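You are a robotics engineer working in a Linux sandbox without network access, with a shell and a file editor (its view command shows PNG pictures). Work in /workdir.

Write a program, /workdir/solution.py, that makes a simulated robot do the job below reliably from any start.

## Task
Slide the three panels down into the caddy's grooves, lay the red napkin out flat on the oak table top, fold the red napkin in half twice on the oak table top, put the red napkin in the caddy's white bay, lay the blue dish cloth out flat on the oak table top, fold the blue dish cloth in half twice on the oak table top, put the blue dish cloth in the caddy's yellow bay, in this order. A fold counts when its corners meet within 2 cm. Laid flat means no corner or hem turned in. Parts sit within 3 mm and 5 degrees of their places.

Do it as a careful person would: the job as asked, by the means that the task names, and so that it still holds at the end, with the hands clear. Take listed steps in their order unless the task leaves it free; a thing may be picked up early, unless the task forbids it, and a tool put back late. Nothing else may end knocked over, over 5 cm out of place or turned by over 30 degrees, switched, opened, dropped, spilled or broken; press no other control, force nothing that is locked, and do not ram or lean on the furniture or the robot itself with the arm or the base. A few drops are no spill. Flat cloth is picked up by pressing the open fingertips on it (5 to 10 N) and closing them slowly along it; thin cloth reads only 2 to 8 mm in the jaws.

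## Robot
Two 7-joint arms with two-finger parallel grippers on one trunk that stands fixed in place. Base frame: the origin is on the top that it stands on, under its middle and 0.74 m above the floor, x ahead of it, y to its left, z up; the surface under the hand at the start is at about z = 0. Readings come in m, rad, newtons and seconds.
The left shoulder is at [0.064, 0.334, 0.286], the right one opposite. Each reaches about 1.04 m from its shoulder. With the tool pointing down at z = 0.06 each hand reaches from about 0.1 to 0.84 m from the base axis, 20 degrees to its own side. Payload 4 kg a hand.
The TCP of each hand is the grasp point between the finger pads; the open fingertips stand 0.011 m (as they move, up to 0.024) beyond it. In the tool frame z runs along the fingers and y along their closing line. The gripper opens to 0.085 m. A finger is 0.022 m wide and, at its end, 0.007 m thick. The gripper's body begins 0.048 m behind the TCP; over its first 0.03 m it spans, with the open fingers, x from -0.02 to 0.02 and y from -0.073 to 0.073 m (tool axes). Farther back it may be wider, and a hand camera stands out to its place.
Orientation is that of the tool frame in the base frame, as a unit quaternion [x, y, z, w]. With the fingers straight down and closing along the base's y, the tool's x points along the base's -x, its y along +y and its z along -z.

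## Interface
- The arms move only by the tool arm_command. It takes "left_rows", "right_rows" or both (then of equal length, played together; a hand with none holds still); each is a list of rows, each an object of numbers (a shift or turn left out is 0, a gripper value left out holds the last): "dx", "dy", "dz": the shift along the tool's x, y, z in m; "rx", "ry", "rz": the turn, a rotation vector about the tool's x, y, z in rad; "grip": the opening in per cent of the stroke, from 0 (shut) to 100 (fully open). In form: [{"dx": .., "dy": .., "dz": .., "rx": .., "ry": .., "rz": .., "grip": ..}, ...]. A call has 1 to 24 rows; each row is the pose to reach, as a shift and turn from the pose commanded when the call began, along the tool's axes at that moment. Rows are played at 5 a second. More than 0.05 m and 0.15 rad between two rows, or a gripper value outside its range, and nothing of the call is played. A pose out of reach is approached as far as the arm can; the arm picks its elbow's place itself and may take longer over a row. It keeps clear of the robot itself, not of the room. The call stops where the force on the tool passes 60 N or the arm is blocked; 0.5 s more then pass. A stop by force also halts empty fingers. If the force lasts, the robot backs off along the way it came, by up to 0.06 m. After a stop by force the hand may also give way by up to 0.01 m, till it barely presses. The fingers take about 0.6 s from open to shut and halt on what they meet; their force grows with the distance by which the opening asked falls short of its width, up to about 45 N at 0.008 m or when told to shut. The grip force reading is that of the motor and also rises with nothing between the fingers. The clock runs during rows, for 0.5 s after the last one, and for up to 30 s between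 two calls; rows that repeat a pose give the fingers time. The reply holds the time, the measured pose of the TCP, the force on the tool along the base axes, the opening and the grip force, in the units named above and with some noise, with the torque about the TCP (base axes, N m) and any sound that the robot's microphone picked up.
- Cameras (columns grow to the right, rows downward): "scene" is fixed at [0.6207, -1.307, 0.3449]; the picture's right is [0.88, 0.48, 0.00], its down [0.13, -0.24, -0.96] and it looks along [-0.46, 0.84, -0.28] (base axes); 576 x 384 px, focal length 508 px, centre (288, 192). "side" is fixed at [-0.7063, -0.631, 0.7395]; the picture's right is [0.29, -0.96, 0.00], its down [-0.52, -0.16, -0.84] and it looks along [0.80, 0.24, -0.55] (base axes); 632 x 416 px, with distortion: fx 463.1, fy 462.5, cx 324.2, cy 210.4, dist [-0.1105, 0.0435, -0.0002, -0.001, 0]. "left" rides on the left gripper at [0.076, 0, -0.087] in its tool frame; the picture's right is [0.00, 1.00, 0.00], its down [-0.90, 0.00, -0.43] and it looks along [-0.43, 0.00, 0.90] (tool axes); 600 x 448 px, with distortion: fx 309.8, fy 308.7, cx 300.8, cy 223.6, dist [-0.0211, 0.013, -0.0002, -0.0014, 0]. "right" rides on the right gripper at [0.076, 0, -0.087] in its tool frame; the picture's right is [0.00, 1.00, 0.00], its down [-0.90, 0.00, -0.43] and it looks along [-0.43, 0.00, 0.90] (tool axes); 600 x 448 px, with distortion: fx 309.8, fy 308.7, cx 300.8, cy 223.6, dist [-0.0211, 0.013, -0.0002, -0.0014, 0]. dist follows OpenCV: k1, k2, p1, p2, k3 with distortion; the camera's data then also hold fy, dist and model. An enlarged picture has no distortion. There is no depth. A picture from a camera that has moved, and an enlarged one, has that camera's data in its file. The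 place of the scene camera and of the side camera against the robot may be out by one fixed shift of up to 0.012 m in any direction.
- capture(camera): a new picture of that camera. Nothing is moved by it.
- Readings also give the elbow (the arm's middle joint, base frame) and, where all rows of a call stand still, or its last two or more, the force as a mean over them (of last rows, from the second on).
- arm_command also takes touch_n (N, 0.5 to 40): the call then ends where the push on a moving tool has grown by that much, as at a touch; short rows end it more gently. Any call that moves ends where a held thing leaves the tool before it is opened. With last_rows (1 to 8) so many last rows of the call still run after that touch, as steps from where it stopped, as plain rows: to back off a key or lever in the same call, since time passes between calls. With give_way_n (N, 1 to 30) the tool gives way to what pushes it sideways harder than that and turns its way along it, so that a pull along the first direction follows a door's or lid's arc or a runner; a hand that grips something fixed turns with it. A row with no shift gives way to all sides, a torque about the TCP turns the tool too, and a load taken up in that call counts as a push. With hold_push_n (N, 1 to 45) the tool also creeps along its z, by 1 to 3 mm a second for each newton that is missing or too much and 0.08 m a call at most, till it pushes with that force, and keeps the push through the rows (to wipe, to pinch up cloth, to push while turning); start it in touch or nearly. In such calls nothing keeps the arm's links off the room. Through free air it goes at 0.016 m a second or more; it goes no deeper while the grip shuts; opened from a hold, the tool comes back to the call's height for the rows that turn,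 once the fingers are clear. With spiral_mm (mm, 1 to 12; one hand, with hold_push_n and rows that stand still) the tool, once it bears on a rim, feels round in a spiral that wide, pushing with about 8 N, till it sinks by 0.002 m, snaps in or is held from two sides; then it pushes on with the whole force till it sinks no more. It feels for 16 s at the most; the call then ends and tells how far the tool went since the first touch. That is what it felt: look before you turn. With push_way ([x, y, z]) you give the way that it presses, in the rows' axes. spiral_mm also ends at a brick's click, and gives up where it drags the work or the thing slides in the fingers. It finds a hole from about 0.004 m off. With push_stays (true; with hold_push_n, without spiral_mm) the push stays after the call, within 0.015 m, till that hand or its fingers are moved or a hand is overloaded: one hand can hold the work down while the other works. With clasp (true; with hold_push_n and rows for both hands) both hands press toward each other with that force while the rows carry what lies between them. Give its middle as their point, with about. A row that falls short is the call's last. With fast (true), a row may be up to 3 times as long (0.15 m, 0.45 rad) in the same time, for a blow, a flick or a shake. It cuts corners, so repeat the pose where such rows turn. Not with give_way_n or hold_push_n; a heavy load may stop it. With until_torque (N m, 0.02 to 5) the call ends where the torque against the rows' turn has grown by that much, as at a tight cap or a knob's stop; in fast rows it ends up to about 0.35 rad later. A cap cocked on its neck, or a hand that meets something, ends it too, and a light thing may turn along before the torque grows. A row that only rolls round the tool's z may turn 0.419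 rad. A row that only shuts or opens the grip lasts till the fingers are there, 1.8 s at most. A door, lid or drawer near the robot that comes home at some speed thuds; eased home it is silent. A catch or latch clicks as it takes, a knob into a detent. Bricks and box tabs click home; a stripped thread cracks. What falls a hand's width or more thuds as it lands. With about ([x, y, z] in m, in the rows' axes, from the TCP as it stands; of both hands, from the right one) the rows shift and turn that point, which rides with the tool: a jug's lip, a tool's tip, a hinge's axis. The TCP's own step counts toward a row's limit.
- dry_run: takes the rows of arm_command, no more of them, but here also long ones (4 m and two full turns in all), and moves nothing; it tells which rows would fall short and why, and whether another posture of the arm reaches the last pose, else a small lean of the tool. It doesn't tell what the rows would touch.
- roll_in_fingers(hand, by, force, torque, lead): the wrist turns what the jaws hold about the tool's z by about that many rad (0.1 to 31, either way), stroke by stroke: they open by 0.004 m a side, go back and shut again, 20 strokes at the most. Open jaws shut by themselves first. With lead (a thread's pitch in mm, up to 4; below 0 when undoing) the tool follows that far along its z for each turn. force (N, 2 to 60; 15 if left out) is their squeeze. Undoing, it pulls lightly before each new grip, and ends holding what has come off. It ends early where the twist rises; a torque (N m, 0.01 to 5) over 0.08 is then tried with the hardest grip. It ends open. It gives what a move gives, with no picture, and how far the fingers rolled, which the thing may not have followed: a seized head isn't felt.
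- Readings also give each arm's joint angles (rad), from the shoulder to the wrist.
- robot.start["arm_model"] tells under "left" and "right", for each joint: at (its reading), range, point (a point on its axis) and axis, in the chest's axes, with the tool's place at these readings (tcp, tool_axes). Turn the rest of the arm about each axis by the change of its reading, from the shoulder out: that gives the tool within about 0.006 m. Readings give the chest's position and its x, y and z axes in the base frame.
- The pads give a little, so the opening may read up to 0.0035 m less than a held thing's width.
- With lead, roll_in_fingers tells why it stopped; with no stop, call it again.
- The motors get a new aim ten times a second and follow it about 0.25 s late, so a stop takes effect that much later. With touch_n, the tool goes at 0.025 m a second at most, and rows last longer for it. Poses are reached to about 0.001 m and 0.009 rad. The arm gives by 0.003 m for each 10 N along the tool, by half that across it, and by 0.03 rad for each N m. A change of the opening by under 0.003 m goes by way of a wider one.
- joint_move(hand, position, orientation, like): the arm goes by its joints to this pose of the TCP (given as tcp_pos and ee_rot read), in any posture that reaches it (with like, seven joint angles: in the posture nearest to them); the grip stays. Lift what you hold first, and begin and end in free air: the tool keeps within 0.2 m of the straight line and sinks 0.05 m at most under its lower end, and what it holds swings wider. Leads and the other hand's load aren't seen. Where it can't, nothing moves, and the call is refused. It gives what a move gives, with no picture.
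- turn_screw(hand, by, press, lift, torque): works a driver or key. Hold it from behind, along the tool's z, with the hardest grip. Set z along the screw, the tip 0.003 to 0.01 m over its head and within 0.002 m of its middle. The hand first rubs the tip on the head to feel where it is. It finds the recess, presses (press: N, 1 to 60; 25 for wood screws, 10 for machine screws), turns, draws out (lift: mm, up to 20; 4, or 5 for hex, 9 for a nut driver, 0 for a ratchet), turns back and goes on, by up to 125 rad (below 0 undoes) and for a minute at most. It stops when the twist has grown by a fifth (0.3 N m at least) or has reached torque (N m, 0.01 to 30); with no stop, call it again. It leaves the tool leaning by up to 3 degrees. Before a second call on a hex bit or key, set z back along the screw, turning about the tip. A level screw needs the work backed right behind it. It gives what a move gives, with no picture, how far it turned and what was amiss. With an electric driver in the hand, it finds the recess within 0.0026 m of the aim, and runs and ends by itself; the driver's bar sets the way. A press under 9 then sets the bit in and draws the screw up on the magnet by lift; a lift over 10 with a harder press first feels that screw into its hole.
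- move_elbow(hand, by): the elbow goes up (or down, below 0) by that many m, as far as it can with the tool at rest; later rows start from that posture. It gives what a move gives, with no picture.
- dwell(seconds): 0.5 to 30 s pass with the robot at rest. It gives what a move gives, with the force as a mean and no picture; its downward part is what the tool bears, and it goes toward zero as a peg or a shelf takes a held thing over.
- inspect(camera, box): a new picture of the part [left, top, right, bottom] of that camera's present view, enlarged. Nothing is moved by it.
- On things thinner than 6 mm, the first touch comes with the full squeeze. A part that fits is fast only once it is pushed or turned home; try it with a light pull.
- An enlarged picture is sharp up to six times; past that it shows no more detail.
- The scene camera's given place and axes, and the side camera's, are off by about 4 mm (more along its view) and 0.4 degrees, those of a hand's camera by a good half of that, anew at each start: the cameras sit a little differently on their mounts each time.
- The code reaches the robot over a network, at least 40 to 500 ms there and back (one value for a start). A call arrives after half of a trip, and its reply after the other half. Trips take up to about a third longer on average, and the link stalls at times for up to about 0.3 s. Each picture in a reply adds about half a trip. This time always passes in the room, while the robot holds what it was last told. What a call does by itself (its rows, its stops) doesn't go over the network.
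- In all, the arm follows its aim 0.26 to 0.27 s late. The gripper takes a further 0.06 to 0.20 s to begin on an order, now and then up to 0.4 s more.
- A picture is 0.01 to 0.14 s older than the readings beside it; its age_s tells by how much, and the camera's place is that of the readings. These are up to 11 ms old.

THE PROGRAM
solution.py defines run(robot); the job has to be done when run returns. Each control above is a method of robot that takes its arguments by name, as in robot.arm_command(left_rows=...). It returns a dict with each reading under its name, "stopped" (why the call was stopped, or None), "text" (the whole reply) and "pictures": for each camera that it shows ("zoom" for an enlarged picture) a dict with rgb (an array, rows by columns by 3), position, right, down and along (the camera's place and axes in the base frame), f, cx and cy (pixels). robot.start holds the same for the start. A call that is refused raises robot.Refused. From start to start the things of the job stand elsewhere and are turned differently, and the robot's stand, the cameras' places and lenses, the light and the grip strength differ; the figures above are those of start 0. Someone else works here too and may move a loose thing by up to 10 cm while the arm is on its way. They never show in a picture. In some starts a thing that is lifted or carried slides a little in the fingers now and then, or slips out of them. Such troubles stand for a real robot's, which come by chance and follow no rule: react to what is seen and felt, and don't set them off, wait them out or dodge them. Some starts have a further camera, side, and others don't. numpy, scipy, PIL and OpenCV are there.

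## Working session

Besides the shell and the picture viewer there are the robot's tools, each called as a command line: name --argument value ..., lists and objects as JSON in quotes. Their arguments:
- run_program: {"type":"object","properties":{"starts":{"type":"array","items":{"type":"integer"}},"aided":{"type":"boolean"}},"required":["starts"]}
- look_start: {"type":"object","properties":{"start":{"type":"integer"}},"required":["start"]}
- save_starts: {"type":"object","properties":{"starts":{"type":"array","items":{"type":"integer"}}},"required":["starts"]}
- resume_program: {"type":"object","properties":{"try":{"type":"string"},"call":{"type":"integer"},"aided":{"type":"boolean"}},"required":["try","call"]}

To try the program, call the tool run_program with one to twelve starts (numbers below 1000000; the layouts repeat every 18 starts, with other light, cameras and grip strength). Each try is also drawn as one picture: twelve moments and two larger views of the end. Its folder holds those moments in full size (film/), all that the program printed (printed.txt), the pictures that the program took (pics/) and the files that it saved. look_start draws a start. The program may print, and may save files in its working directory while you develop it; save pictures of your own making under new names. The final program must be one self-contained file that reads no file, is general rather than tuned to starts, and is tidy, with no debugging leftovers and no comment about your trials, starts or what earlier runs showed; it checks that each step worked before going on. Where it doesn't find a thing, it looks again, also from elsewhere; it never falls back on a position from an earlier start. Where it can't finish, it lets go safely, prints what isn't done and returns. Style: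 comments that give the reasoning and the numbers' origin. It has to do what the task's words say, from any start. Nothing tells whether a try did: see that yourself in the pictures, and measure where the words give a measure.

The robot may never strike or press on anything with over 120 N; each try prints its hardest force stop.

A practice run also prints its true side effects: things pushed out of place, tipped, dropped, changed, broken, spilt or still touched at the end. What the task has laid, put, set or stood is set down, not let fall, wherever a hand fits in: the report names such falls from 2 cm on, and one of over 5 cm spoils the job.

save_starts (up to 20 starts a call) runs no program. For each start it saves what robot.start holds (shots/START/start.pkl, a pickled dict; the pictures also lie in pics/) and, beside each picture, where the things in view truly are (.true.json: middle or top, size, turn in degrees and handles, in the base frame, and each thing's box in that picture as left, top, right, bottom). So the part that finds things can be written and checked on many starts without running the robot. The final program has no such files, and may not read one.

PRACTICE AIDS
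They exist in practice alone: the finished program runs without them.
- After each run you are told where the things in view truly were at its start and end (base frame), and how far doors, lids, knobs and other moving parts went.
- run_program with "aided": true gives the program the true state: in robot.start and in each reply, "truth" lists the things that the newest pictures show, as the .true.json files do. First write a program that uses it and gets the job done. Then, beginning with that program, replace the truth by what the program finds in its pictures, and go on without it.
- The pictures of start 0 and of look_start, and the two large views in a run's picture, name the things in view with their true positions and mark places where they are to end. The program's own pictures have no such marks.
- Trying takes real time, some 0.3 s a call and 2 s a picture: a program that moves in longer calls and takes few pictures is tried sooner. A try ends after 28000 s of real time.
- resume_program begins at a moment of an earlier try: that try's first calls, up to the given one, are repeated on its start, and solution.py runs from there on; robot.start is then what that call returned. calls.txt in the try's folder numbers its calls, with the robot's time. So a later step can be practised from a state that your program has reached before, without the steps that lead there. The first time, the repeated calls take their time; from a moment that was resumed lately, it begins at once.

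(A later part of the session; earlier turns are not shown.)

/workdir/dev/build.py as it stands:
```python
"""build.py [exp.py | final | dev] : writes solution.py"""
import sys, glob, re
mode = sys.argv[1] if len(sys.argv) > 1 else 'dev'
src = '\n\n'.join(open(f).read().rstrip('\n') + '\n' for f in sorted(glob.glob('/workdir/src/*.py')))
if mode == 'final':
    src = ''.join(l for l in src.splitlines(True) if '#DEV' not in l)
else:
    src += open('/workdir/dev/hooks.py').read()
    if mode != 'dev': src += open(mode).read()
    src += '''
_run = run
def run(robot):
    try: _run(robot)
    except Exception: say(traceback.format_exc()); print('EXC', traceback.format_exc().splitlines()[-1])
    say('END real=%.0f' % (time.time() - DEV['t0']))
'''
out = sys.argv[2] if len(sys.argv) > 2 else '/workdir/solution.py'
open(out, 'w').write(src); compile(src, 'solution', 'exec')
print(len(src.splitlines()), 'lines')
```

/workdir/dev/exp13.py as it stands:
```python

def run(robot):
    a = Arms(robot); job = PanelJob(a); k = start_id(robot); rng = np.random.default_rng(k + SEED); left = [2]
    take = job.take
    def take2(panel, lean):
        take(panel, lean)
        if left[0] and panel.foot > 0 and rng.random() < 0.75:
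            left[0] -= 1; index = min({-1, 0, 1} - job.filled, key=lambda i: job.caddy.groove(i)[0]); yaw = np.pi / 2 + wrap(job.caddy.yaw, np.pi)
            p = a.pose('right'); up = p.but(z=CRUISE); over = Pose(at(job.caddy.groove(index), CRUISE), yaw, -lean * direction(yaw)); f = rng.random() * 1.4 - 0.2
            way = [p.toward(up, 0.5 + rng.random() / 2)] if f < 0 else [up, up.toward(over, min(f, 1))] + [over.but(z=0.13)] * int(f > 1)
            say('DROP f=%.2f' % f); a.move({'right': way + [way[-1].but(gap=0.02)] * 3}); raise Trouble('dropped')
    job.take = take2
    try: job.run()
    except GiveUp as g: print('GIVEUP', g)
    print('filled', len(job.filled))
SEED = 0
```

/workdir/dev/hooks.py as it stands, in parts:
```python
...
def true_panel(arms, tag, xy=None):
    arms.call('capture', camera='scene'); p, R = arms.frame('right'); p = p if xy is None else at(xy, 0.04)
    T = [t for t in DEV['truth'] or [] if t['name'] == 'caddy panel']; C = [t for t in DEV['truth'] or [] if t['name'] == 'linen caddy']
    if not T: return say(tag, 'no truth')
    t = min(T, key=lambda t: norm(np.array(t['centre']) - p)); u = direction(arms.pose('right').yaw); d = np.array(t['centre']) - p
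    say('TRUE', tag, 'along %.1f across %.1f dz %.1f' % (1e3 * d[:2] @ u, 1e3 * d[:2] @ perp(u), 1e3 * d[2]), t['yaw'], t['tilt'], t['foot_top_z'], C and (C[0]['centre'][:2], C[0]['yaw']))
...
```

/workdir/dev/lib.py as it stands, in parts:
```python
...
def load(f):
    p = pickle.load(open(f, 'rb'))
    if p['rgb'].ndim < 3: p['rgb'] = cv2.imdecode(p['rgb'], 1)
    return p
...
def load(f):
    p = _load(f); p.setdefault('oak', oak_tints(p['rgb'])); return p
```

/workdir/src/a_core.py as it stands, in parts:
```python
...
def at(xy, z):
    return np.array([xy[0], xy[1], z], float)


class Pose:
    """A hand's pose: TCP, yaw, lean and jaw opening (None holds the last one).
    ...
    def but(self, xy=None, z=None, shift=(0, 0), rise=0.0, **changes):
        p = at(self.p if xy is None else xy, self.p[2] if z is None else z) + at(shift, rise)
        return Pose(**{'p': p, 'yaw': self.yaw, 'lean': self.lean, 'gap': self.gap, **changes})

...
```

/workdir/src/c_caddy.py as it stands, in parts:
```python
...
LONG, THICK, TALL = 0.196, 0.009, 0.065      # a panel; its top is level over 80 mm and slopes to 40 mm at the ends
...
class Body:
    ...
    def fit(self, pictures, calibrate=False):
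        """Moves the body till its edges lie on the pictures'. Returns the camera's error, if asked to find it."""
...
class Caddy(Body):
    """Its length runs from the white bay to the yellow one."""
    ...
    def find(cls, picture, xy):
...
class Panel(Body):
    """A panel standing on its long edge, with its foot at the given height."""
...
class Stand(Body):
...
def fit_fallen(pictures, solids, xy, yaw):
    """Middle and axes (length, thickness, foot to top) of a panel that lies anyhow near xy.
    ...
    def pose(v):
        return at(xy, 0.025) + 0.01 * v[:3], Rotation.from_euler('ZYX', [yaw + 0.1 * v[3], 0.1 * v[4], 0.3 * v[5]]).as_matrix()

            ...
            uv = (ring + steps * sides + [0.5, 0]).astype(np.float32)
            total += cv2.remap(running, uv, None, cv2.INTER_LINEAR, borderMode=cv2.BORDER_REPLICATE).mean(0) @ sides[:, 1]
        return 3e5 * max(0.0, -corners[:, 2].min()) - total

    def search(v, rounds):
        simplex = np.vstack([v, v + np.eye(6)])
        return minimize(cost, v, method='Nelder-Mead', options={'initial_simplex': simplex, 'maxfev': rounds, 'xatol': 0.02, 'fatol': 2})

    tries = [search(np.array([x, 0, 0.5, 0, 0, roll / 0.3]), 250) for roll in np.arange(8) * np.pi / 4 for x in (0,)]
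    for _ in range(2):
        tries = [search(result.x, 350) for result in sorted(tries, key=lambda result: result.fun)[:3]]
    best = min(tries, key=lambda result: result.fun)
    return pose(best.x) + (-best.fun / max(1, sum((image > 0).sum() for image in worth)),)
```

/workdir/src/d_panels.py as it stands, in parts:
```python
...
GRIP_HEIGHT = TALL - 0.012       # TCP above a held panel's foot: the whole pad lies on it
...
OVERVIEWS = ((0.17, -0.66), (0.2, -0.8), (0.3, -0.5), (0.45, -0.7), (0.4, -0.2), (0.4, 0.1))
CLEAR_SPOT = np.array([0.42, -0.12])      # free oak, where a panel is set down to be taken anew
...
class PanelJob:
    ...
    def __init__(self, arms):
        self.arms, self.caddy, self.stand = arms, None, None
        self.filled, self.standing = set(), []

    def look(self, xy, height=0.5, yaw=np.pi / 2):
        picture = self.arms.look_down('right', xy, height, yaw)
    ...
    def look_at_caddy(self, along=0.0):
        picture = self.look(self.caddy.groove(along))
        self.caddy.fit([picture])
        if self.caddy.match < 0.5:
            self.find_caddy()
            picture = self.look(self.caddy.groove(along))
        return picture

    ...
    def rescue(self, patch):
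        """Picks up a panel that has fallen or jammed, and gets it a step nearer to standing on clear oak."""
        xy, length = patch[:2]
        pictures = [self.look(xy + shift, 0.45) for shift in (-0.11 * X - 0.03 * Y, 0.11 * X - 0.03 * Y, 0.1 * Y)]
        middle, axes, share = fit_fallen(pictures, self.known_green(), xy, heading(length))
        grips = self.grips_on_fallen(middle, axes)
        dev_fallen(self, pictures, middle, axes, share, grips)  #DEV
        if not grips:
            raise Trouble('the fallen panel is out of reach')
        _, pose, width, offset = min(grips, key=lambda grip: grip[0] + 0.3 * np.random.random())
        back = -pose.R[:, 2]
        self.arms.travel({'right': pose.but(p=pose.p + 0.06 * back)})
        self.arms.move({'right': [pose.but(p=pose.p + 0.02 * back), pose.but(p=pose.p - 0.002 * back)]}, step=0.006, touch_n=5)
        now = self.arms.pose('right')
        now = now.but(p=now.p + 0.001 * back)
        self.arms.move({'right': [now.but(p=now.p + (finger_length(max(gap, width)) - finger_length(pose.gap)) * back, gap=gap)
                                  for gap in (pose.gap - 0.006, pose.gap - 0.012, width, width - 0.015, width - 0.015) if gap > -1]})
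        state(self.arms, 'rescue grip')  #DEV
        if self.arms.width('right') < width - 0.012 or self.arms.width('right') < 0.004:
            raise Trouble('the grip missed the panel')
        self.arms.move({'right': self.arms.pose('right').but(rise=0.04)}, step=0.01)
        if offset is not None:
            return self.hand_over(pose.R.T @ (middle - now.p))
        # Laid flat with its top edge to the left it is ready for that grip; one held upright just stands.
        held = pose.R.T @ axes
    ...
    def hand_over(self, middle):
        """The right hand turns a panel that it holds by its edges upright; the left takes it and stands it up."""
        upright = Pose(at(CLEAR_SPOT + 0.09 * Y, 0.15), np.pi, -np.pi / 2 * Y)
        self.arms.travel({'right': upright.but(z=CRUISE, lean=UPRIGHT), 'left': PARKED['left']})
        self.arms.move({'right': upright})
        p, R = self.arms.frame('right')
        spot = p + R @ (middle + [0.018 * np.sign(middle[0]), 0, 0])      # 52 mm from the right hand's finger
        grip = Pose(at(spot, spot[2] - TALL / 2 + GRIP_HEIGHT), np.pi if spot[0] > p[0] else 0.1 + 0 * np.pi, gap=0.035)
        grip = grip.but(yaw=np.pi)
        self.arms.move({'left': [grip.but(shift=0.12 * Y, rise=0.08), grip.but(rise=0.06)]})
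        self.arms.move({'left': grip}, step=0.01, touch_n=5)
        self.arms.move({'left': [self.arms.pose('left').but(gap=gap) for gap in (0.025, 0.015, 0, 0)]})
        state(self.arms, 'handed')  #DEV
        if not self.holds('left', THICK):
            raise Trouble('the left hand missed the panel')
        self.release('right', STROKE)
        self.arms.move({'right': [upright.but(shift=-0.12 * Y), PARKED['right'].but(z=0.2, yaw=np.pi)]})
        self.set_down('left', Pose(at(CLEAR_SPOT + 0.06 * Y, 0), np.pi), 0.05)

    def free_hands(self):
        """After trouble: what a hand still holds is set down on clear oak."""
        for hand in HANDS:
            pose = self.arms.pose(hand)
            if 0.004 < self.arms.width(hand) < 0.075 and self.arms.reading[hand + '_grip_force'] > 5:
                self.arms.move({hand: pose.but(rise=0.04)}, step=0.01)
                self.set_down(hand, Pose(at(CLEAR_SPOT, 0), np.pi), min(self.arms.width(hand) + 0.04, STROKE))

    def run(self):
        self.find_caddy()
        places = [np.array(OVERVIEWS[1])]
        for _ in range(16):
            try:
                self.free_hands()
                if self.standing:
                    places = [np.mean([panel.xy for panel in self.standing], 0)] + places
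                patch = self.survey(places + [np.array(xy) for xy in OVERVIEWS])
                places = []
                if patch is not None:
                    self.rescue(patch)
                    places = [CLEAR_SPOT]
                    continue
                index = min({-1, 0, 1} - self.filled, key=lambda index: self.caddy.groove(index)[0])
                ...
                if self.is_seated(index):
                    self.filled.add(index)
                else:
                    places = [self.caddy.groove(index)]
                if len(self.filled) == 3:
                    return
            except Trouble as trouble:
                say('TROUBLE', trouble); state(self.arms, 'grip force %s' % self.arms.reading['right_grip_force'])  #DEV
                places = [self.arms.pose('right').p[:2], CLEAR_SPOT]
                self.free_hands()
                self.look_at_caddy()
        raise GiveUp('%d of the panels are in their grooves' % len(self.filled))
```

```bash
cd /workdir && cat dev/exp10.py dev/mock.py dev/lib.py dev/grid.py
```

```text
def safely(job, f, *args):
    try: return f(*args)
    except Trouble as t:
        say('TROUBLE', t); state(job.arms)
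        a = job.arms; held = [h for h in HANDS if EMPTY < a.width(h) < 0.02]
        try:
            if held:
                c = np.mean([a.pose(h).p for h in held], 0)
                a.move({h: a.pose(h).but(z=min(a.pose(h).p[2], 0.04), shift=(WORK - c[:2]) * (c[2] > 0.1) * [1.3, 0]) for h in held}); job.let_go(held)
        except Trouble as t: say('TROUBLE2', t)

def report(cl, tag):
    q = cl.quad() if cl.area else None
    say('RESULT', tag, 'A%.0f' % (cl.area * 1e4), None if q is None else ' '.join('%.0f' % (1000 * g) for g in q.missing))

class Job(ClothJob):
    flip = False; rel = 'plain'
    def pinch(self, poses, press=7, anchor=None, n=5):
        self.touch_down(poses); a = self.arms; q = a.poses(); state(a, 'down gap %.3f' % next(iter(poses.values())).gap)
        ways = {h: [q[h].but(shift=(anchor or {}).get(h, 0 * X) * p.gap / 2 * (1 - f), rise=finger_length(p.gap * f) - finger_length(p.gap), gap=p.gap * f)
                    for f in [1] + list(np.linspace(1, 0, n + 1)) + [0]] for h, p in poses.items()}
        a.move(ways, hold_push_n=press); state(a, 'pinched')
        return [h for h in poses if a.width(h) > EMPTY]
    def lifting_rows(self, grips, way):
        middle, half = (grips['left'].p + grips['right'].p)[:2] / 2, (grips['left'].p - grips['right'].p)[:2] / 2
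        turn = wrap(np.pi / 2 - heading(half)); drag = -way if self.flip else way
        start, count = WORK - drag * 0.18 * X, int(max(9 + 4 * self.flip, abs(turn) / 0.1 + 4)); ways = {}; twist = 0
        for hand, grip in grips.items():
            ranges = np.array([yaw_range(hand, Pose(at(WORK + (x, 0.12 * SIDE[hand]), 0), 0)) for x in (-0.18, 0.18)])
            want = grip.yaw + turn - self.flip * way * SIDE[hand] * np.pi / 2
            yaw = np.clip(want, ranges[:, 0].max(), ranges[:, 1].min()); twist += abs(yaw - want); ways[hand] = []
            for i in range(1, count + 1):
                done = max(0, (i - 3) / (count - 3))
                xy = middle + (start - middle) * i / count + SIDE[hand] * 0.96 * turned(half, turn * done)
                ways[hand].append(Pose(at(xy, TIP + 0.32 * min(1, i / 8)), grip.yaw + (yaw - grip.yaw) * done))
        return ways, abs(turn), twist
    def opening(self, hand, pin, d, yaw, steps):
        """pin: centre of the inner fingertip; steps: (gap, height of the outer finger)"""
        out = []
        for gap, h in steps:
            th = h / (gap + 0.007); r = gap / 2 + 0.0035
            out.append(fingertips(pin - r * d, (r + 0.0035) * th, yaw, th * d, gap))
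        return out
    def press_through(self, ways, press):
        a = self.arms; self.touch_down({h: w[0] for h, w in ways.items()})
        dz = {h: a.pose(h).p[2] - w[0].p[2] for h, w in ways.items()}
        a.move({h: [p.but(rise=dz[h]) for p in [w[0]] + w + [w[-1]] * 2] for h, w in ways.items()}, hold_push_n=press); state(a, 'pressed')
        a.move({h: [a.pose(h).but(rise=0.01), a.pose(h).but(z=0.08)] for h in ways}, step=0.03)
    def spread(self, cloth, noise=0.0):
        plan = next(filter(None, (self.plan_lift(cloth, a, b) for a, b in self.corner_pairs(cloth, noise)[:4])), None)
        if plan is None: return False
        _, grips, ways, way = plan; a = self.arms
        if self.flip: way = -way
        draw(cloth, [(g.p[:2], perp(direction(g.yaw)), g.gap) for g in grips.values()], 'flip' * self.flip + self.rel)
        if len(self.reach_and_pinch(grips)) < 2: raise Trouble('a pinch missed')
        a.move(ways, step=0.048)
        taut = a.move({h: ways[h][-1].but(xy=(ways[h][-1].p[0], WORK[1] + SIDE[h] * 0.17)) for h in HANDS}, step=0.004, touch_n=2)
        state(a, 'taut')
        if not taut: raise Trouble('slipped')
        now = a.poses(); half = (now['left'].p[1] - now['right'].p[1]) / 2 - 0.003
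        F = lambda h, x, y, z, gap=None, lean=UPRIGHT: fingertips(WORK + (way * x, SIDE[h] * (half + y)), z, now[h].yaw, lean, gap)
        both = lambda f, **kw: a.move({h: f(h) for h in HANDS}, **kw)
        both(lambda h: [F(h, -0.18, 0, 0.285), F(h, 0.075, 0, 0.025), F(h, 0.105, 0, 0.02), F(h, 0.115, 0, 0.007)], step=0.03)
        self.let_go_at = [a.pose(h).p[:2] for h in HANDS]; self.way = way
        out = {h: unit([way, SIDE[h]]) for h in HANDS}
        if self.rel == 'plain': self.let_go(HANDS, 0.03)
        if self.rel == 'wipe':
            both(lambda h: F(h, 0.115, 0, -0.012), step=0.004, touch_n=2); q = {h: a.pose(h).but(rise=0.0015) for h in HANDS}
            both(lambda h: [q[h]] + [q[h].but(gap=0.012)] * 2 + [q[h].but(shift=0.052 * out[h]), q[h].but(shift=0.06 * out[h], rise=0.012)], step=0.007)
            both(lambda h: a.pose(h).but(z=CRUISE))
        if self.rel == 'zed':
            q = a.poses(); pin = {h: q[h].p[:2] - 0.028 * out[h] for h in HANDS}
            W = {h: self.opening(h, pin[h], -out[h], now[h].yaw, [(0.012 + 0.0055 * i, 0.001) for i in range(9)]) for h in HANDS}
            both(lambda h: [q[h].but(gap=0.012)] * 3 + [q[h].but(rise=0.004), W[h][0].but(rise=0.009), W[h][0].but(rise=0.006)], step=0.008)
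            both(lambda h: W[h][0].but(rise=-0.012), step=0.004, touch_n=2); dz = {h: a.pose(h).p[2] - W[h][0].p[2] for h in HANDS}
            both(lambda h: [p.but(rise=dz[h]) for p in [W[h][0]] + W[h] + [W[h][-1]] * 2], hold_push_n=5)
            both(lambda h: a.pose(h).but(z=CRUISE))
        return True
    def iron(self, c, d, m, mode):
        a = self.arms
        if mode == 'P':
            s = min(2 * m + 0.026, 0.086); steps = [(g, 0.002) for g in np.linspace(0.012, s - 0.006, int((s - 0.018) / 0.006) + 1)] + [(s - 0.006, 0.0)]
        elif mode == 'F':
            so = max(1.7 * m, m + 0.006); s = max(2 * m + 0.008, so + 0.012); travel = so - max(2 * m - so, 0.002)
            steps = [(g, 0.0008) for g in np.linspace(s - so, min(s - so + travel + 0.003, 0.083), int(travel / 0.005) + 2)]
        else:
            so = m + 0.012; s = min(so + 0.04, 0.09); steps = [(g, 0.0005) for g in np.linspace(s - so, min(s - so + m, 0.083), int(m / 0.004) + 2)]
        pin = c + (s + 0.0035) * d; plans = []
        for hand in HANDS:
            for yaw in yaws_for(hand, pin, d):
                way = self.opening(hand, pin, d, yaw, steps)
                if all(reachable(hand, p) for p in way): plans.append((abs(yaw - a.pose(hand).yaw) + 10 * norm(a.pose(hand).p[:2] - pin) - 10 * SIDE[hand] * (pin[1] - WORK[1]), hand, way))
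        if not plans: raise Trouble('no iron plan')
        _, hand, way = min(plans, key=lambda x: x[0]); other = OTHER[hand]
        first = way[0].but(shift=-0.03 * d * (mode == 'F'), z=0.06)
        a.travel({hand: first, other: PARKED[other].but(yaw=np.clip(a.pose(other).yaw, 1.0, 5.2))})
        if mode == 'F':
            a.move({hand: [way[0].but(shift=-(m + 0.012) * d, rise=0.011), way[0].but(rise=0.007)]}, step=0.012)
            a.move({hand: way[0].but(rise=-0.012)}, step=0.004, touch_n=2); dz = a.pose(hand).p[2] - way[0].p[2]
            a.move({hand: [p.but(rise=dz) for p in [way[0]] + way + [way[-1]] * 2]}, hold_push_n=5); state(a, 'pressed')
            a.move({hand: [a.pose(hand).but(rise=0.01), a.pose(hand).but(z=0.08)]}, step=0.03)
        else: self.press_through({hand: way}, 5)
    def fold2(self, cloth, how):
        a = self.arms; q = cloth.quad(); u, length, breadth = q.axis(X); out = perp(u); way = X
        near = np.abs((cloth.outline - q.centre) @ u) < 0.02; across = (cloth.outline[near] - q.centre) @ out
        edge = {'left': q.centre + np.median(across[across > 0]) * out, 'right': q.centre + np.median(across[across < 0]) * out}
        outs = {'left': out, 'right': -out}; turn = wrap(heading(way) - heading(u))
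        yaw_along = lambda h, xy, lean: [y for y in yaws_for(h, xy, u, lean) if direction(y) @ outs[h] < 0][0]
        spot = {'right': edge['right'] + 0.02 * out}; splay = {'left': 0.13, 'right': 0.13}
        yaw = {'right': yaw_along('right', spot['right'], -0.13 * out)}; park = PARKED['right'].but(z=CRUISE, yaw=yaw['right'])
        if how in ('scoop', 'drag'):
            gap = 0.046; mid = edge['left'] + (0.006 - gap / 2) * out; yaw['left'] = min(yaws_for('left', mid, out), key=lambda y: abs(y - np.pi))
            draw(cloth, [(mid, out, gap), (spot['right'], u, 0.05)], how)
            a.travel({'left': fingertips(mid, 0.05, yaw['left'], gap=gap), 'right': park})
            self.pinch({'left': fingertips(mid, 0, yaw['left'], gap=gap)}, 7, {'left': -out * (1 if how == 'scoop' else -1)}, 8)
            spot['left'] = a.pose('left').p[:2]; splay = {'left': 0.3, 'right': 0.3}
            if how == 'scoop': spot['left'] = spot['left'] + 0.0 * out
            a.move({'left': [fingertips(spot['left'], 0.006, yaw['left']), fingertips(spot['left'], 0.008, yaw['left'], splay['left'] * out)]})
            g = fingertips(spot['right'], 0, yaw['right'], -splay['right'] * out, 0.05); say('room', clearance({'left': a.pose('left'), 'right': g}))
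            a.move({'right': [g.but(shift=-0.05 * out, z=CRUISE), g.but(shift=-0.01 * out, rise=0.03)]})
            self.pinch({'right': g.but(rise=0.003)}, 7)
        else:
            inset = 0.018
            if how == 'notch':
                p0 = edge['left'] - 0.028 * out; y0 = yaw_along('left', p0, UPRIGHT); g = fingertips(p0, 0, y0, gap=0.05)
                a.travel({'left': g.but(z=0.06), 'right': park}); self.touch_down({'left': g}); p = a.pose('left')
                a.move({'left': [p, p.but(shift=-0.024 * out), p.but(shift=-0.024 * out)]}, step=0.006, hold_push_n=4); a.move({'left': a.pose('left').but(z=0.07)})
                peek(a, at(edge['left'] - 0.02 * out, 0), 0.05, 'znotch', 'left')
                inset = 0.017
            spot['left'] = edge['left'] - inset * out; yaw['left'] = yaw_along('left', spot['left'], 0.13 * out)
            draw(cloth, [(spot[h], u, 0.05) for h in HANDS], how)
            grips = {h: fingertips(spot[h], 0, yaw[h], splay[h] * outs[h], 0.05) for h in HANDS}
            a.travel({h: g.but(z=0.07) for h, g in grips.items()}); self.pinch(grips, 3 if how == 'low' else 7, None, 8)
        top = length / 2 + 0.025; lifts, lays = {}, {}; c = (spot['left'] + spot['right']) / 2; half = norm(spot['left'] - spot['right']) / 2
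        for h in HANDS:
            level = SIDE[h] * Y; start = WORK - 0.13 * way + half * level; y = yaw[h] + turn
            lifts[h] = [fingertips(spot[h], top, yaw[h], splay[h] * outs[h]), fingertips(start, top, y, splay[h] * level)]
            lays[h] = [fingertips(start + x * way, z, y, splay[h] * level + lean * way) for x, z, lean in ((0.01, top - 0.03, 0), (0.14, 0.019, 0.5), (0.17, 0.013, 0.5))]
        a.move(lifts, step=0.03); state(a, 'lifted')
        peek(a, (a.pose('left').p + a.pose('right').p) / 2 - [0, 0, 0.09], 0.16, 'zhang')
        a.move(lays, step=0.02)
        a.move({h: [lays[h][-1].but(gap=0.013), lays[h][-1].but(gap=0.021), lays[h][-1].but(shift=0.035 * way, rise=0.03),
                    lays[h][-1].but(shift=0.035 * way, z=CRUISE)] for h in HANDS}, step=0.02)
    def transfer(self, cl, how):
        a = self.arms; h = 'right'; q = cl.quad(); u, l, b = q.axis(X); gap = 0.046
        mid = q.centre + (l / 2 + 0.006 - gap / 2) * u; y = min(yaws_for(h, mid, u), key=lambda y: abs(y - np.pi)); draw(cl, [(mid, u, gap)], how)
        a.travel({h: fingertips(mid, 0.05, y, gap=gap), 'left': PARKED['left']})
        self.pinch({h: fingertips(mid, 0, y, gap=gap)}, 7, {h: -u * (how == 'anchor')}, 8)
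        F = lambda xy, z, lean=UPRIGHT: fingertips(xy, z, y, lean); spot = a.pose(h).p[:2]; end = WORK + 0.045 * u; hang = 0.115; s = end - hang * u
        a.move({h: [F(spot, hang + 0.08), F(s + 0.1 * Y, hang + 0.08), F(s, hang + 0.08)]}, step=0.03); peek(a, a.pose(h).p - [0, 0, 0.09], 0.13, 'z' + how)
        lean = 0.4 * u; L = F(end, 0.016, lean)
        a.move({h: [F(s, hang + 0.005), F(end - 0.015 * u, 0.02, lean), L]}, step=0.02)
        a.move({h: [L.but(gap=0.015), L.but(gap=0.028), L.but(gap=0.028), L.but(shift=0.025 * u, rise=0.025), L.but(shift=0.025 * u, z=CRUISE, lean=UPRIGHT)]}, step=0.02)

def panel_pictures(a, k):
    T = {t['name']: t for t in a.robot.start.get('truth', [])}
    for i, (xy, hgt, yaw) in enumerate([((0.17, -0.66), 0.6, np.pi / 2), ((0.2, -0.55), 0.47, np.pi / 2), ((0.08, -0.8), 0.33, np.pi / 2), ((0.08, -0.8), 0.33, 1.5 * np.pi - 0.55), ((0.2, -0.55), 0.47, 1.5 * np.pi)]):
        try: show(look_down(a, 'right', np.array(xy), hgt, yaw), 'pan%d' % i, True)
        except Trouble as t: say('TROUBLE', i, t)

def corners(a, cl, q, bad, tag):
    for i in bad: peek(a, at(q.corners[i] + 0.025 * q.inward[i], 0.003), 0.05, 'zc%d%s' % (i, tag), 'right')

def run(robot):
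    a = Arms(robot); k = start_id(robot); colour = 'red' if k % 4 != 3 else 'blue'; job = Job(a, colour)
    panel_pictures(a, k)
    WORK[0] = 0.41
    if colour == 'blue': WORK[1] = -0.04
    for i in range(4):
        cl = job.look(np.array([0.37, 0.25] if colour == 'red' else [0.35, -0.8]), 'first')
        if not cl.area: break
        safely(job, job.drag_out, cl)
        if job.let_go_at: break
    cl = job.look(WORK, 'it'); n = k
    for cycle in range(2):
        job.flip = False; job.rel = 'zed' if k % 3 else 'plain'; best = 0; stuck = 0
        for i in range(7):
            if cl.area > 0.064 and cl.quad() is not None: break
            stuck = stuck + 1 if cl.area < best + 0.004 else 0; best = max(best, cl.area)
            if stuck >= 2 or safely(job, job.spread, cl, 0.03 * i) is False: safely(job, job.drag_out, cl); stuck = best = 0
            cl = job.look(WORK, 'it'); report(cl, job.rel)
        job.flip = True; job.rel = ('wipe', 'plain', 'wipe')[(k + cycle) % 3]
        safely(job, job.spread, cl); cl = job.look(WORK, 'flip'); report(cl, 'flip' + job.rel)
        for mode in ('PZ', 'FZ')[(k // 2 + cycle) % 2]:
            q = cl.quad()
            if q is None: break
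            bad = [i for i in range(4) if q.missing[i] > 0.008]
            if not bad: break
            corners(a, cl, q, bad, 'pre' + mode)
            for i in bad: safely(job, job.iron, q.corners[i], q.inward[i], q.missing[i], mode)
            cl = job.look(WORK, 'iron' + mode); report(cl, 'iron' + mode)
    if cl.quad() is None or cl.area < 0.06: return
    safely(job, job.fold, cl, -Y, WORK); cl = job.look(WORK, 'fold1')
    if cl.quad() is None: return
    how = ('scoop', 'notch', 'low', 'scoop', 'drag', 'notch')[k % 6]
    safely(job, job.fold2, cl, how); cl = job.look(WORK, 'fold2' + how)
    if cl.quad() is None or cl.area > 0.025: return
    safely(job, job.transfer, cl, 'anchor'); cl = job.look(WORK, 'moved')
"""kinematic stand-in for the robot: mock.py start picfile... (pictures are handed out in turn for look_down)"""
import sys, os, pickle, numpy as np, cv2, importlib.util
from scipy.spatial.transform import Rotation as Rot
class Refused(Exception): pass
class Robot:
    Refused = Refused
    def __init__(s, k, pics):
        s.start = pickle.load(open(f'/workdir/shots/{k}/start.pkl', 'rb')); s.r = dict(s.start); s.pics = pics; s.i = 0
    def arm_command(s, touch_n=None, hold_push_n=None, **kw):
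        if touch_n and s.r["left_tcp_pos"][2] > 0.2 and "left_rows" in kw: return dict(s.r, stopped="as much as was asked", text="")
        stopped = None; r = dict(s.r); n = 0
        for h, y0, sg in (('left', .33, 1), ('right', -.33, -1)):
            rows = kw.get(h + '_rows')
            if not rows: continue
            assert 1 <= len(rows) <= 24; n = len(rows)
            p0 = np.array(r[h + '_tcp_pos']); R0 = Rot.from_quat(r[h + '_ee_rot']); lp, lR = p0, R0
            for row in rows:
                p = p0 + R0.apply([row.get(k, 0) for k in ('dx', 'dy', 'dz')]); R = R0 * Rot.from_rotvec([row.get(k, 0) for k in ('rx', 'ry', 'rz')])
                if np.linalg.norm(p - lp) > 0.05 or (lR.inv() * R).magnitude() > 0.15: raise Refused('step %s %s' % (np.linalg.norm(p - lp), (lR.inv() * R).magnitude()))
                if p[2] < 0.024 and touch_n: p[2] = 0.025; stopped = 'as much as was asked'
                M = R.as_matrix(); w = p - 0.3095 * M[:, 2]; d = np.linalg.norm(w - [0.06, y0, 0.286])
                if not 0.25 < d < 0.725: print('REACH', h, p.round(3), round(d, 3))
                if p[2] < 0.021: print('LOW', h, p.round(3))
                w0 = lp - 0.3095 * lR.as_matrix()[:, 2]
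                dy = -(lR.inv() * R).as_rotvec()[2] - (np.arctan2(w[1] - y0, w[0] - .06) - np.arctan2(w0[1] - y0, w0[0] - .06))
                j = list(r[h + '_joint angles']); j[6] -= sg * dy; r[h + '_joint angles'] = j
                if abs(j[6]) > 3.12: print('J7', h, p.round(3), round(j[6], 2))
                if 'grip' in row: r[h + '_gripper_width'] = max(0.002, row['grip'] * 0.00085)
                lp, lR = p, R
            r[h + '_tcp_pos'] = lp.tolist(); r[h + '_ee_rot'] = lR.as_quat().tolist()
        r['clock'] += n / 5 + 0.8; r['stopped'] = stopped; r['text'] = ''; s.r = r
        return r
    def capture(s, camera): return dict(pictures={camera: s.start['pictures'][camera]}, text='', stopped=None)
    def inspect(s, camera, box):
        f = s.pics[min(s.i, len(s.pics) - 1)]
        if box == [122, 0, 478, 266]: s.i += 1
        p = pickle.load(open(f, 'rb'))
        if p['rgb'].ndim < 3: p['rgb'] = cv2.imdecode(p['rgb'], 1)
        return dict(pictures=dict(zoom=p), text='', stopped=None)
os.makedirs('/tmp/mock', exist_ok=True); pics = [os.path.abspath(f) for f in sys.argv[2:]]; os.chdir('/tmp/mock'); os.system('rm -f *')
spec = importlib.util.spec_from_file_location('sol', '/workdir/solution.py'); m = importlib.util.module_from_spec(spec); spec.loader.exec_module(m)
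m.run(Robot(int(sys.argv[1]), pics)); print(open('log.txt').read()[-3500:])
import glob, pickle, os, sys
src = '\n\n'.join(open(f).read() for f in sorted(glob.glob('/workdir/src/*.py')))
exec(compile(src, 'src', 'exec'))
_cwd = os.getcwd(); os.chdir('/tmp'); exec(open('/workdir/dev/hooks.py').read()); os.chdir(_cwd)
def load(f):
    p = pickle.load(open(f, 'rb'))
    if p['rgb'].ndim < 3: p['rgb'] = cv2.imdecode(p['rgb'], 1)
    return p
def tile(ims, cols, out='/workdir/dev/v/a.jpg', size=None):
    if size: ims = [cv2.resize(i, (size, int(size * i.shape[0] / i.shape[1])), interpolation=cv2.INTER_AREA) for i in ims]
    h, w = max(i.shape[0] for i in ims), max(i.shape[1] for i in ims)
    ims = [np.pad(i, ((0, h - i.shape[0]), (0, w - i.shape[1]), (0, 0))) for i in ims]
    while len(ims) % cols: ims.append(np.zeros_like(ims[0]))
    cv2.imwrite(out, np.vstack([np.hstack(ims[i:i + cols]) for i in range(0, len(ims), cols)]), [cv2.IMWRITE_JPEG_QUALITY, 90])
_load = load
def load(f):
    p = _load(f); p.setdefault('oak', oak_tints(p['rgb'])); return p
"""grid.py out size run glob starts... : one row per start"""
import sys,glob,cv2,numpy as np,os
out,sz,run,pat=sys.argv[1],int(sys.argv[2]),sys.argv[3],sys.argv[4]
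rows=[]
for s in sys.argv[5:]:
    fs=sorted(f for p in pat.split(',') for f in glob.glob(f'/workdir/runs/{run}_start{s}/{p}'))
    r=[]
    for f in fs:
        im=cv2.imread(f); im=cv2.resize(im,(int(sz*im.shape[1]/im.shape[0]),sz),interpolation=cv2.INTER_AREA)
        cv2.putText(im,s+':'+os.path.basename(f)[1:-4],(2,12),0,0.42,(0,255,255),1); r.append(im)
    if r: rows.append(np.hstack(r))
w=max(r.shape[1] for r in rows)
cv2.imwrite(out,np.vstack([np.pad(r,((0,0),(0,w-r.shape[1]),(0,0))) for r in rows]),[cv2.IMWRITE_JPEG_QUALITY,90])
```

```bash
cd /workdir && cat dev/t15.py; ls runs/012_start0 | head -50; ls runs/014_start18 | head -40
```

```text
exec(open('dev/lib.py').read())
for d in sorted(glob.glob('runs/014_start*'))[1:7]:
    o=''
    for fs,fa in zip(sorted(glob.glob(d+'/p*stand.pkl')),sorted(glob.glob(d+'/p*above.pkl'))):
        s,a=load(fs),load(fa); c=Caddy((0.19,-0.55),0)
        p=min(Panel.find_all(s,(0.08,-0.8),c),key=lambda p:norm(p.xy-c.xy)); p.fit([s]); x0=p.xy.copy(); y0=p.yaw; p.fit([a]); dd=p.xy-x0
        o+=' | %.1f %.1f %.1f m%.2f'%(1e3*dd@p.along,1e3*dd@perp(p.along),98*(p.yaw-y0),p.match)
    print(d[-7:],o)
for d in sorted(glob.glob('runs/015_start*'))[:6]:
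    o=''
    for fc,fh in zip(sorted(glob.glob(d+'/p*caddy.pkl')),sorted(glob.glob(d+'/p*_hover.pkl'))[1:]):
        s,a=load(fc),load(fh); c=Caddy.find(s,(0.19,-0.55)); c.fit([s]); x0=c.xy.copy()
        o+=' | '
        for sh in (0,0.004,0.008,0.02,0.05):
            c.xy=x0+sh*c.along; o+=' %.2f'%c.edge_points(a,4)[3]
    s=load(glob.glob(d+'/p*done.pkl')[0]); c=Caddy.find(s,(0.19,-0.55)); c.fit([s]); o+=' || m%.2f'%c.match
    for i in (-1,0,1):
        p=Panel(c.groove(i),c.yaw+np.pi/2,FLOOR); o+=' %.2f'%p.edge_points(s,2)[3]
    print(d[-7:],o)
calls.txt
film
film.png
log.txt
p001_pan0.pkl
p002_pan1.pkl
p003_pan2.pkl
p004_pan3.pkl
p005_pan4.pkl
p006_first.pkl
p007_it.pkl
p008_it.pkl
p009_it.pkl
p010_flip.pkl
p014_ironP.pkl
p016_ironZ.pkl
p017_flip.pkl
p019_ironF.pkl
p021_ironZ.pkl
p023_fold1.pkl
p025_fold2scoop.pkl
p027_moved.pkl
pics
printed.txt
solution.py
x001_pan0.jpg
x002_pan1.jpg
x003_pan2.jpg
x004_pan3.jpg
x005_pan4.jpg
x006_first.jpg
x007_it.jpg
x008_it.jpg
x009_it.jpg
x010_flip.jpg
x011_zc0preP.jpg
x012_zc2preP.jpg
x013_zc3preP.jpg
x014_ironP.jpg
x015_zc2preZ.jpg
x016_ironZ.jpg
x017_flip.jpg
x018_zc1preF.jpg
x019_ironF.jpg
x020_zc1preZ.jpg
x021_ironZ.jpg
x022_zhang.jpg
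x023_fold1.jpg
x024_zhang.jpg
x025_fold2scoop.jpg
calls.txt
film
film.png
log.txt
p001_stand.pkl
p002_above.pkl
pics
printed.txt
solution.py
x001_stand.jpg
x002_above.jpg
```

```bash
cd /workdir && cat > dev/t16.py <<'EOF'
exec(open('dev/lib.py').read())
import time
ims=[]
for d in ['runs/012_start0','runs/012_start3']:
    P=[load(f) for f in sorted(glob.glob(d+'/p*pan*.pkl'))]
    c=Caddy.find(P[0],(0.17,-0.66)); c.fit([P[0],P[1]])
    T=[t for t in P[2]['truth'] if t['name']=='caddy panel']
    pans=[Panel(t['centre'][:2],np.radians(t['yaw'])) for t in T]
    for p in pans: p.fit([P[2]]); print(p.match,p.xy,p.yaw)
    solids=c.solids()[:-1]+[s for p in pans[1:] for s in p.solids()]
    t=time.time()
    m,ax,sh=fit_fallen([P[0],P[2],P[3]],solids,pans[0].xy+0.01,pans[0].yaw+0.05)
    print(time.time()-t,m,T[0]['centre'],np.round(ax,2),sh)
EOF
python3 dev/t16.py
```

```text
1.0 [ 0.08732565 -0.76037031] -0.32724514166809415
1.0 [ 0.07259678 -0.80370771] -0.3280154098753862
1.0 [ 0.05783169 -0.84730671] -0.32762262868060654
1.9576702117919922 [ 0.09071707 -0.75868776  0.04871848] [0.091, -0.759, 0.043] [[ 0.95  0.32  0.01]
 [-0.32  0.94 -0.06]
 [-0.03  0.05  1.  ]] 0.7486770141922555
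1.0 [ 0.06865859 -0.73085543] 0.3118147989985175
1.0 [ 0.08263748 -0.77439475] 0.31197684360133876
1.0 [ 0.09661268 -0.81782754] 0.3123169138619837
2.005410671234131 [ 0.06909569 -0.72754089  0.04532782] [0.071, -0.73, 0.043] [[ 0.94 -0.32  0.07]
 [ 0.33  0.94 -0.12]
 [-0.03  0.13  0.99]] 0.8608006474508167
```

```bash
cd /workdir && python3 - <<'EOF'
import re
f='src/d_panels.py'; s=open(f).read()
s=s.replace("""        grip = Pose(at(spot, spot[2] - TALL / 2 + GRIP_HEIGHT), np.pi if spot[0] > p[0] else 0.1 + 0 * np.pi, gap=0.035)
        grip = grip.but(yaw=np.pi)
""","""        grip = Pose(at(spot, spot[2] - TALL / 2 + GRIP_HEIGHT), np.pi, gap=0.035)
""")
s=s.replace("width - 0.015, width - 0.015) if gap > -1]})","width - 0.015, width - 0.015)]})")
s=s.replace("""        places = [np.array(OVERVIEWS[1])]
        for _ in range(16):
            try:
                self.free_hands()
""","""        places, upset = [np.array(OVERVIEWS[1])], False
        for _ in range(16):
            try:
                if upset:
                    self.free_hands()
                    self.look_at_caddy()
                    upset = False
""")
s=s.replace("""                places = [self.arms.pose('right').p[:2], CLEAR_SPOT]
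                self.free_hands()
                self.look_at_caddy()
""","""                places, upset = [self.arms.pose('right').p[:2], CLEAR_SPOT], True
""")
s=s.replace("0.3 * np.random.random()","0.3 * self.dice.random()")
s=s.replace("        self.filled, self.standing = set(), []\n","        self.filled, self.standing = set(), []\n        self.dice = np.random.default_rng(0)      # so that a second attempt is not the first one over again\n")
open(f,'w').write(s)
f='src/c_caddy.py'; s=open(f).read()
s=s.replace("np.array([x, 0, 0.5, 0, 0, roll / 0.3]), 250) for roll in np.arange(8) * np.pi / 4 for x in (0,)]","np.array([0, 0, 0.5, 0, 0, roll / 0.3]), 250) for roll in np.arange(8) * np.pi / 4]")
open(f,'w').write(s)
EOF
python3 dev/build.py dev/exp13.py
```

```text
1296 lines
```

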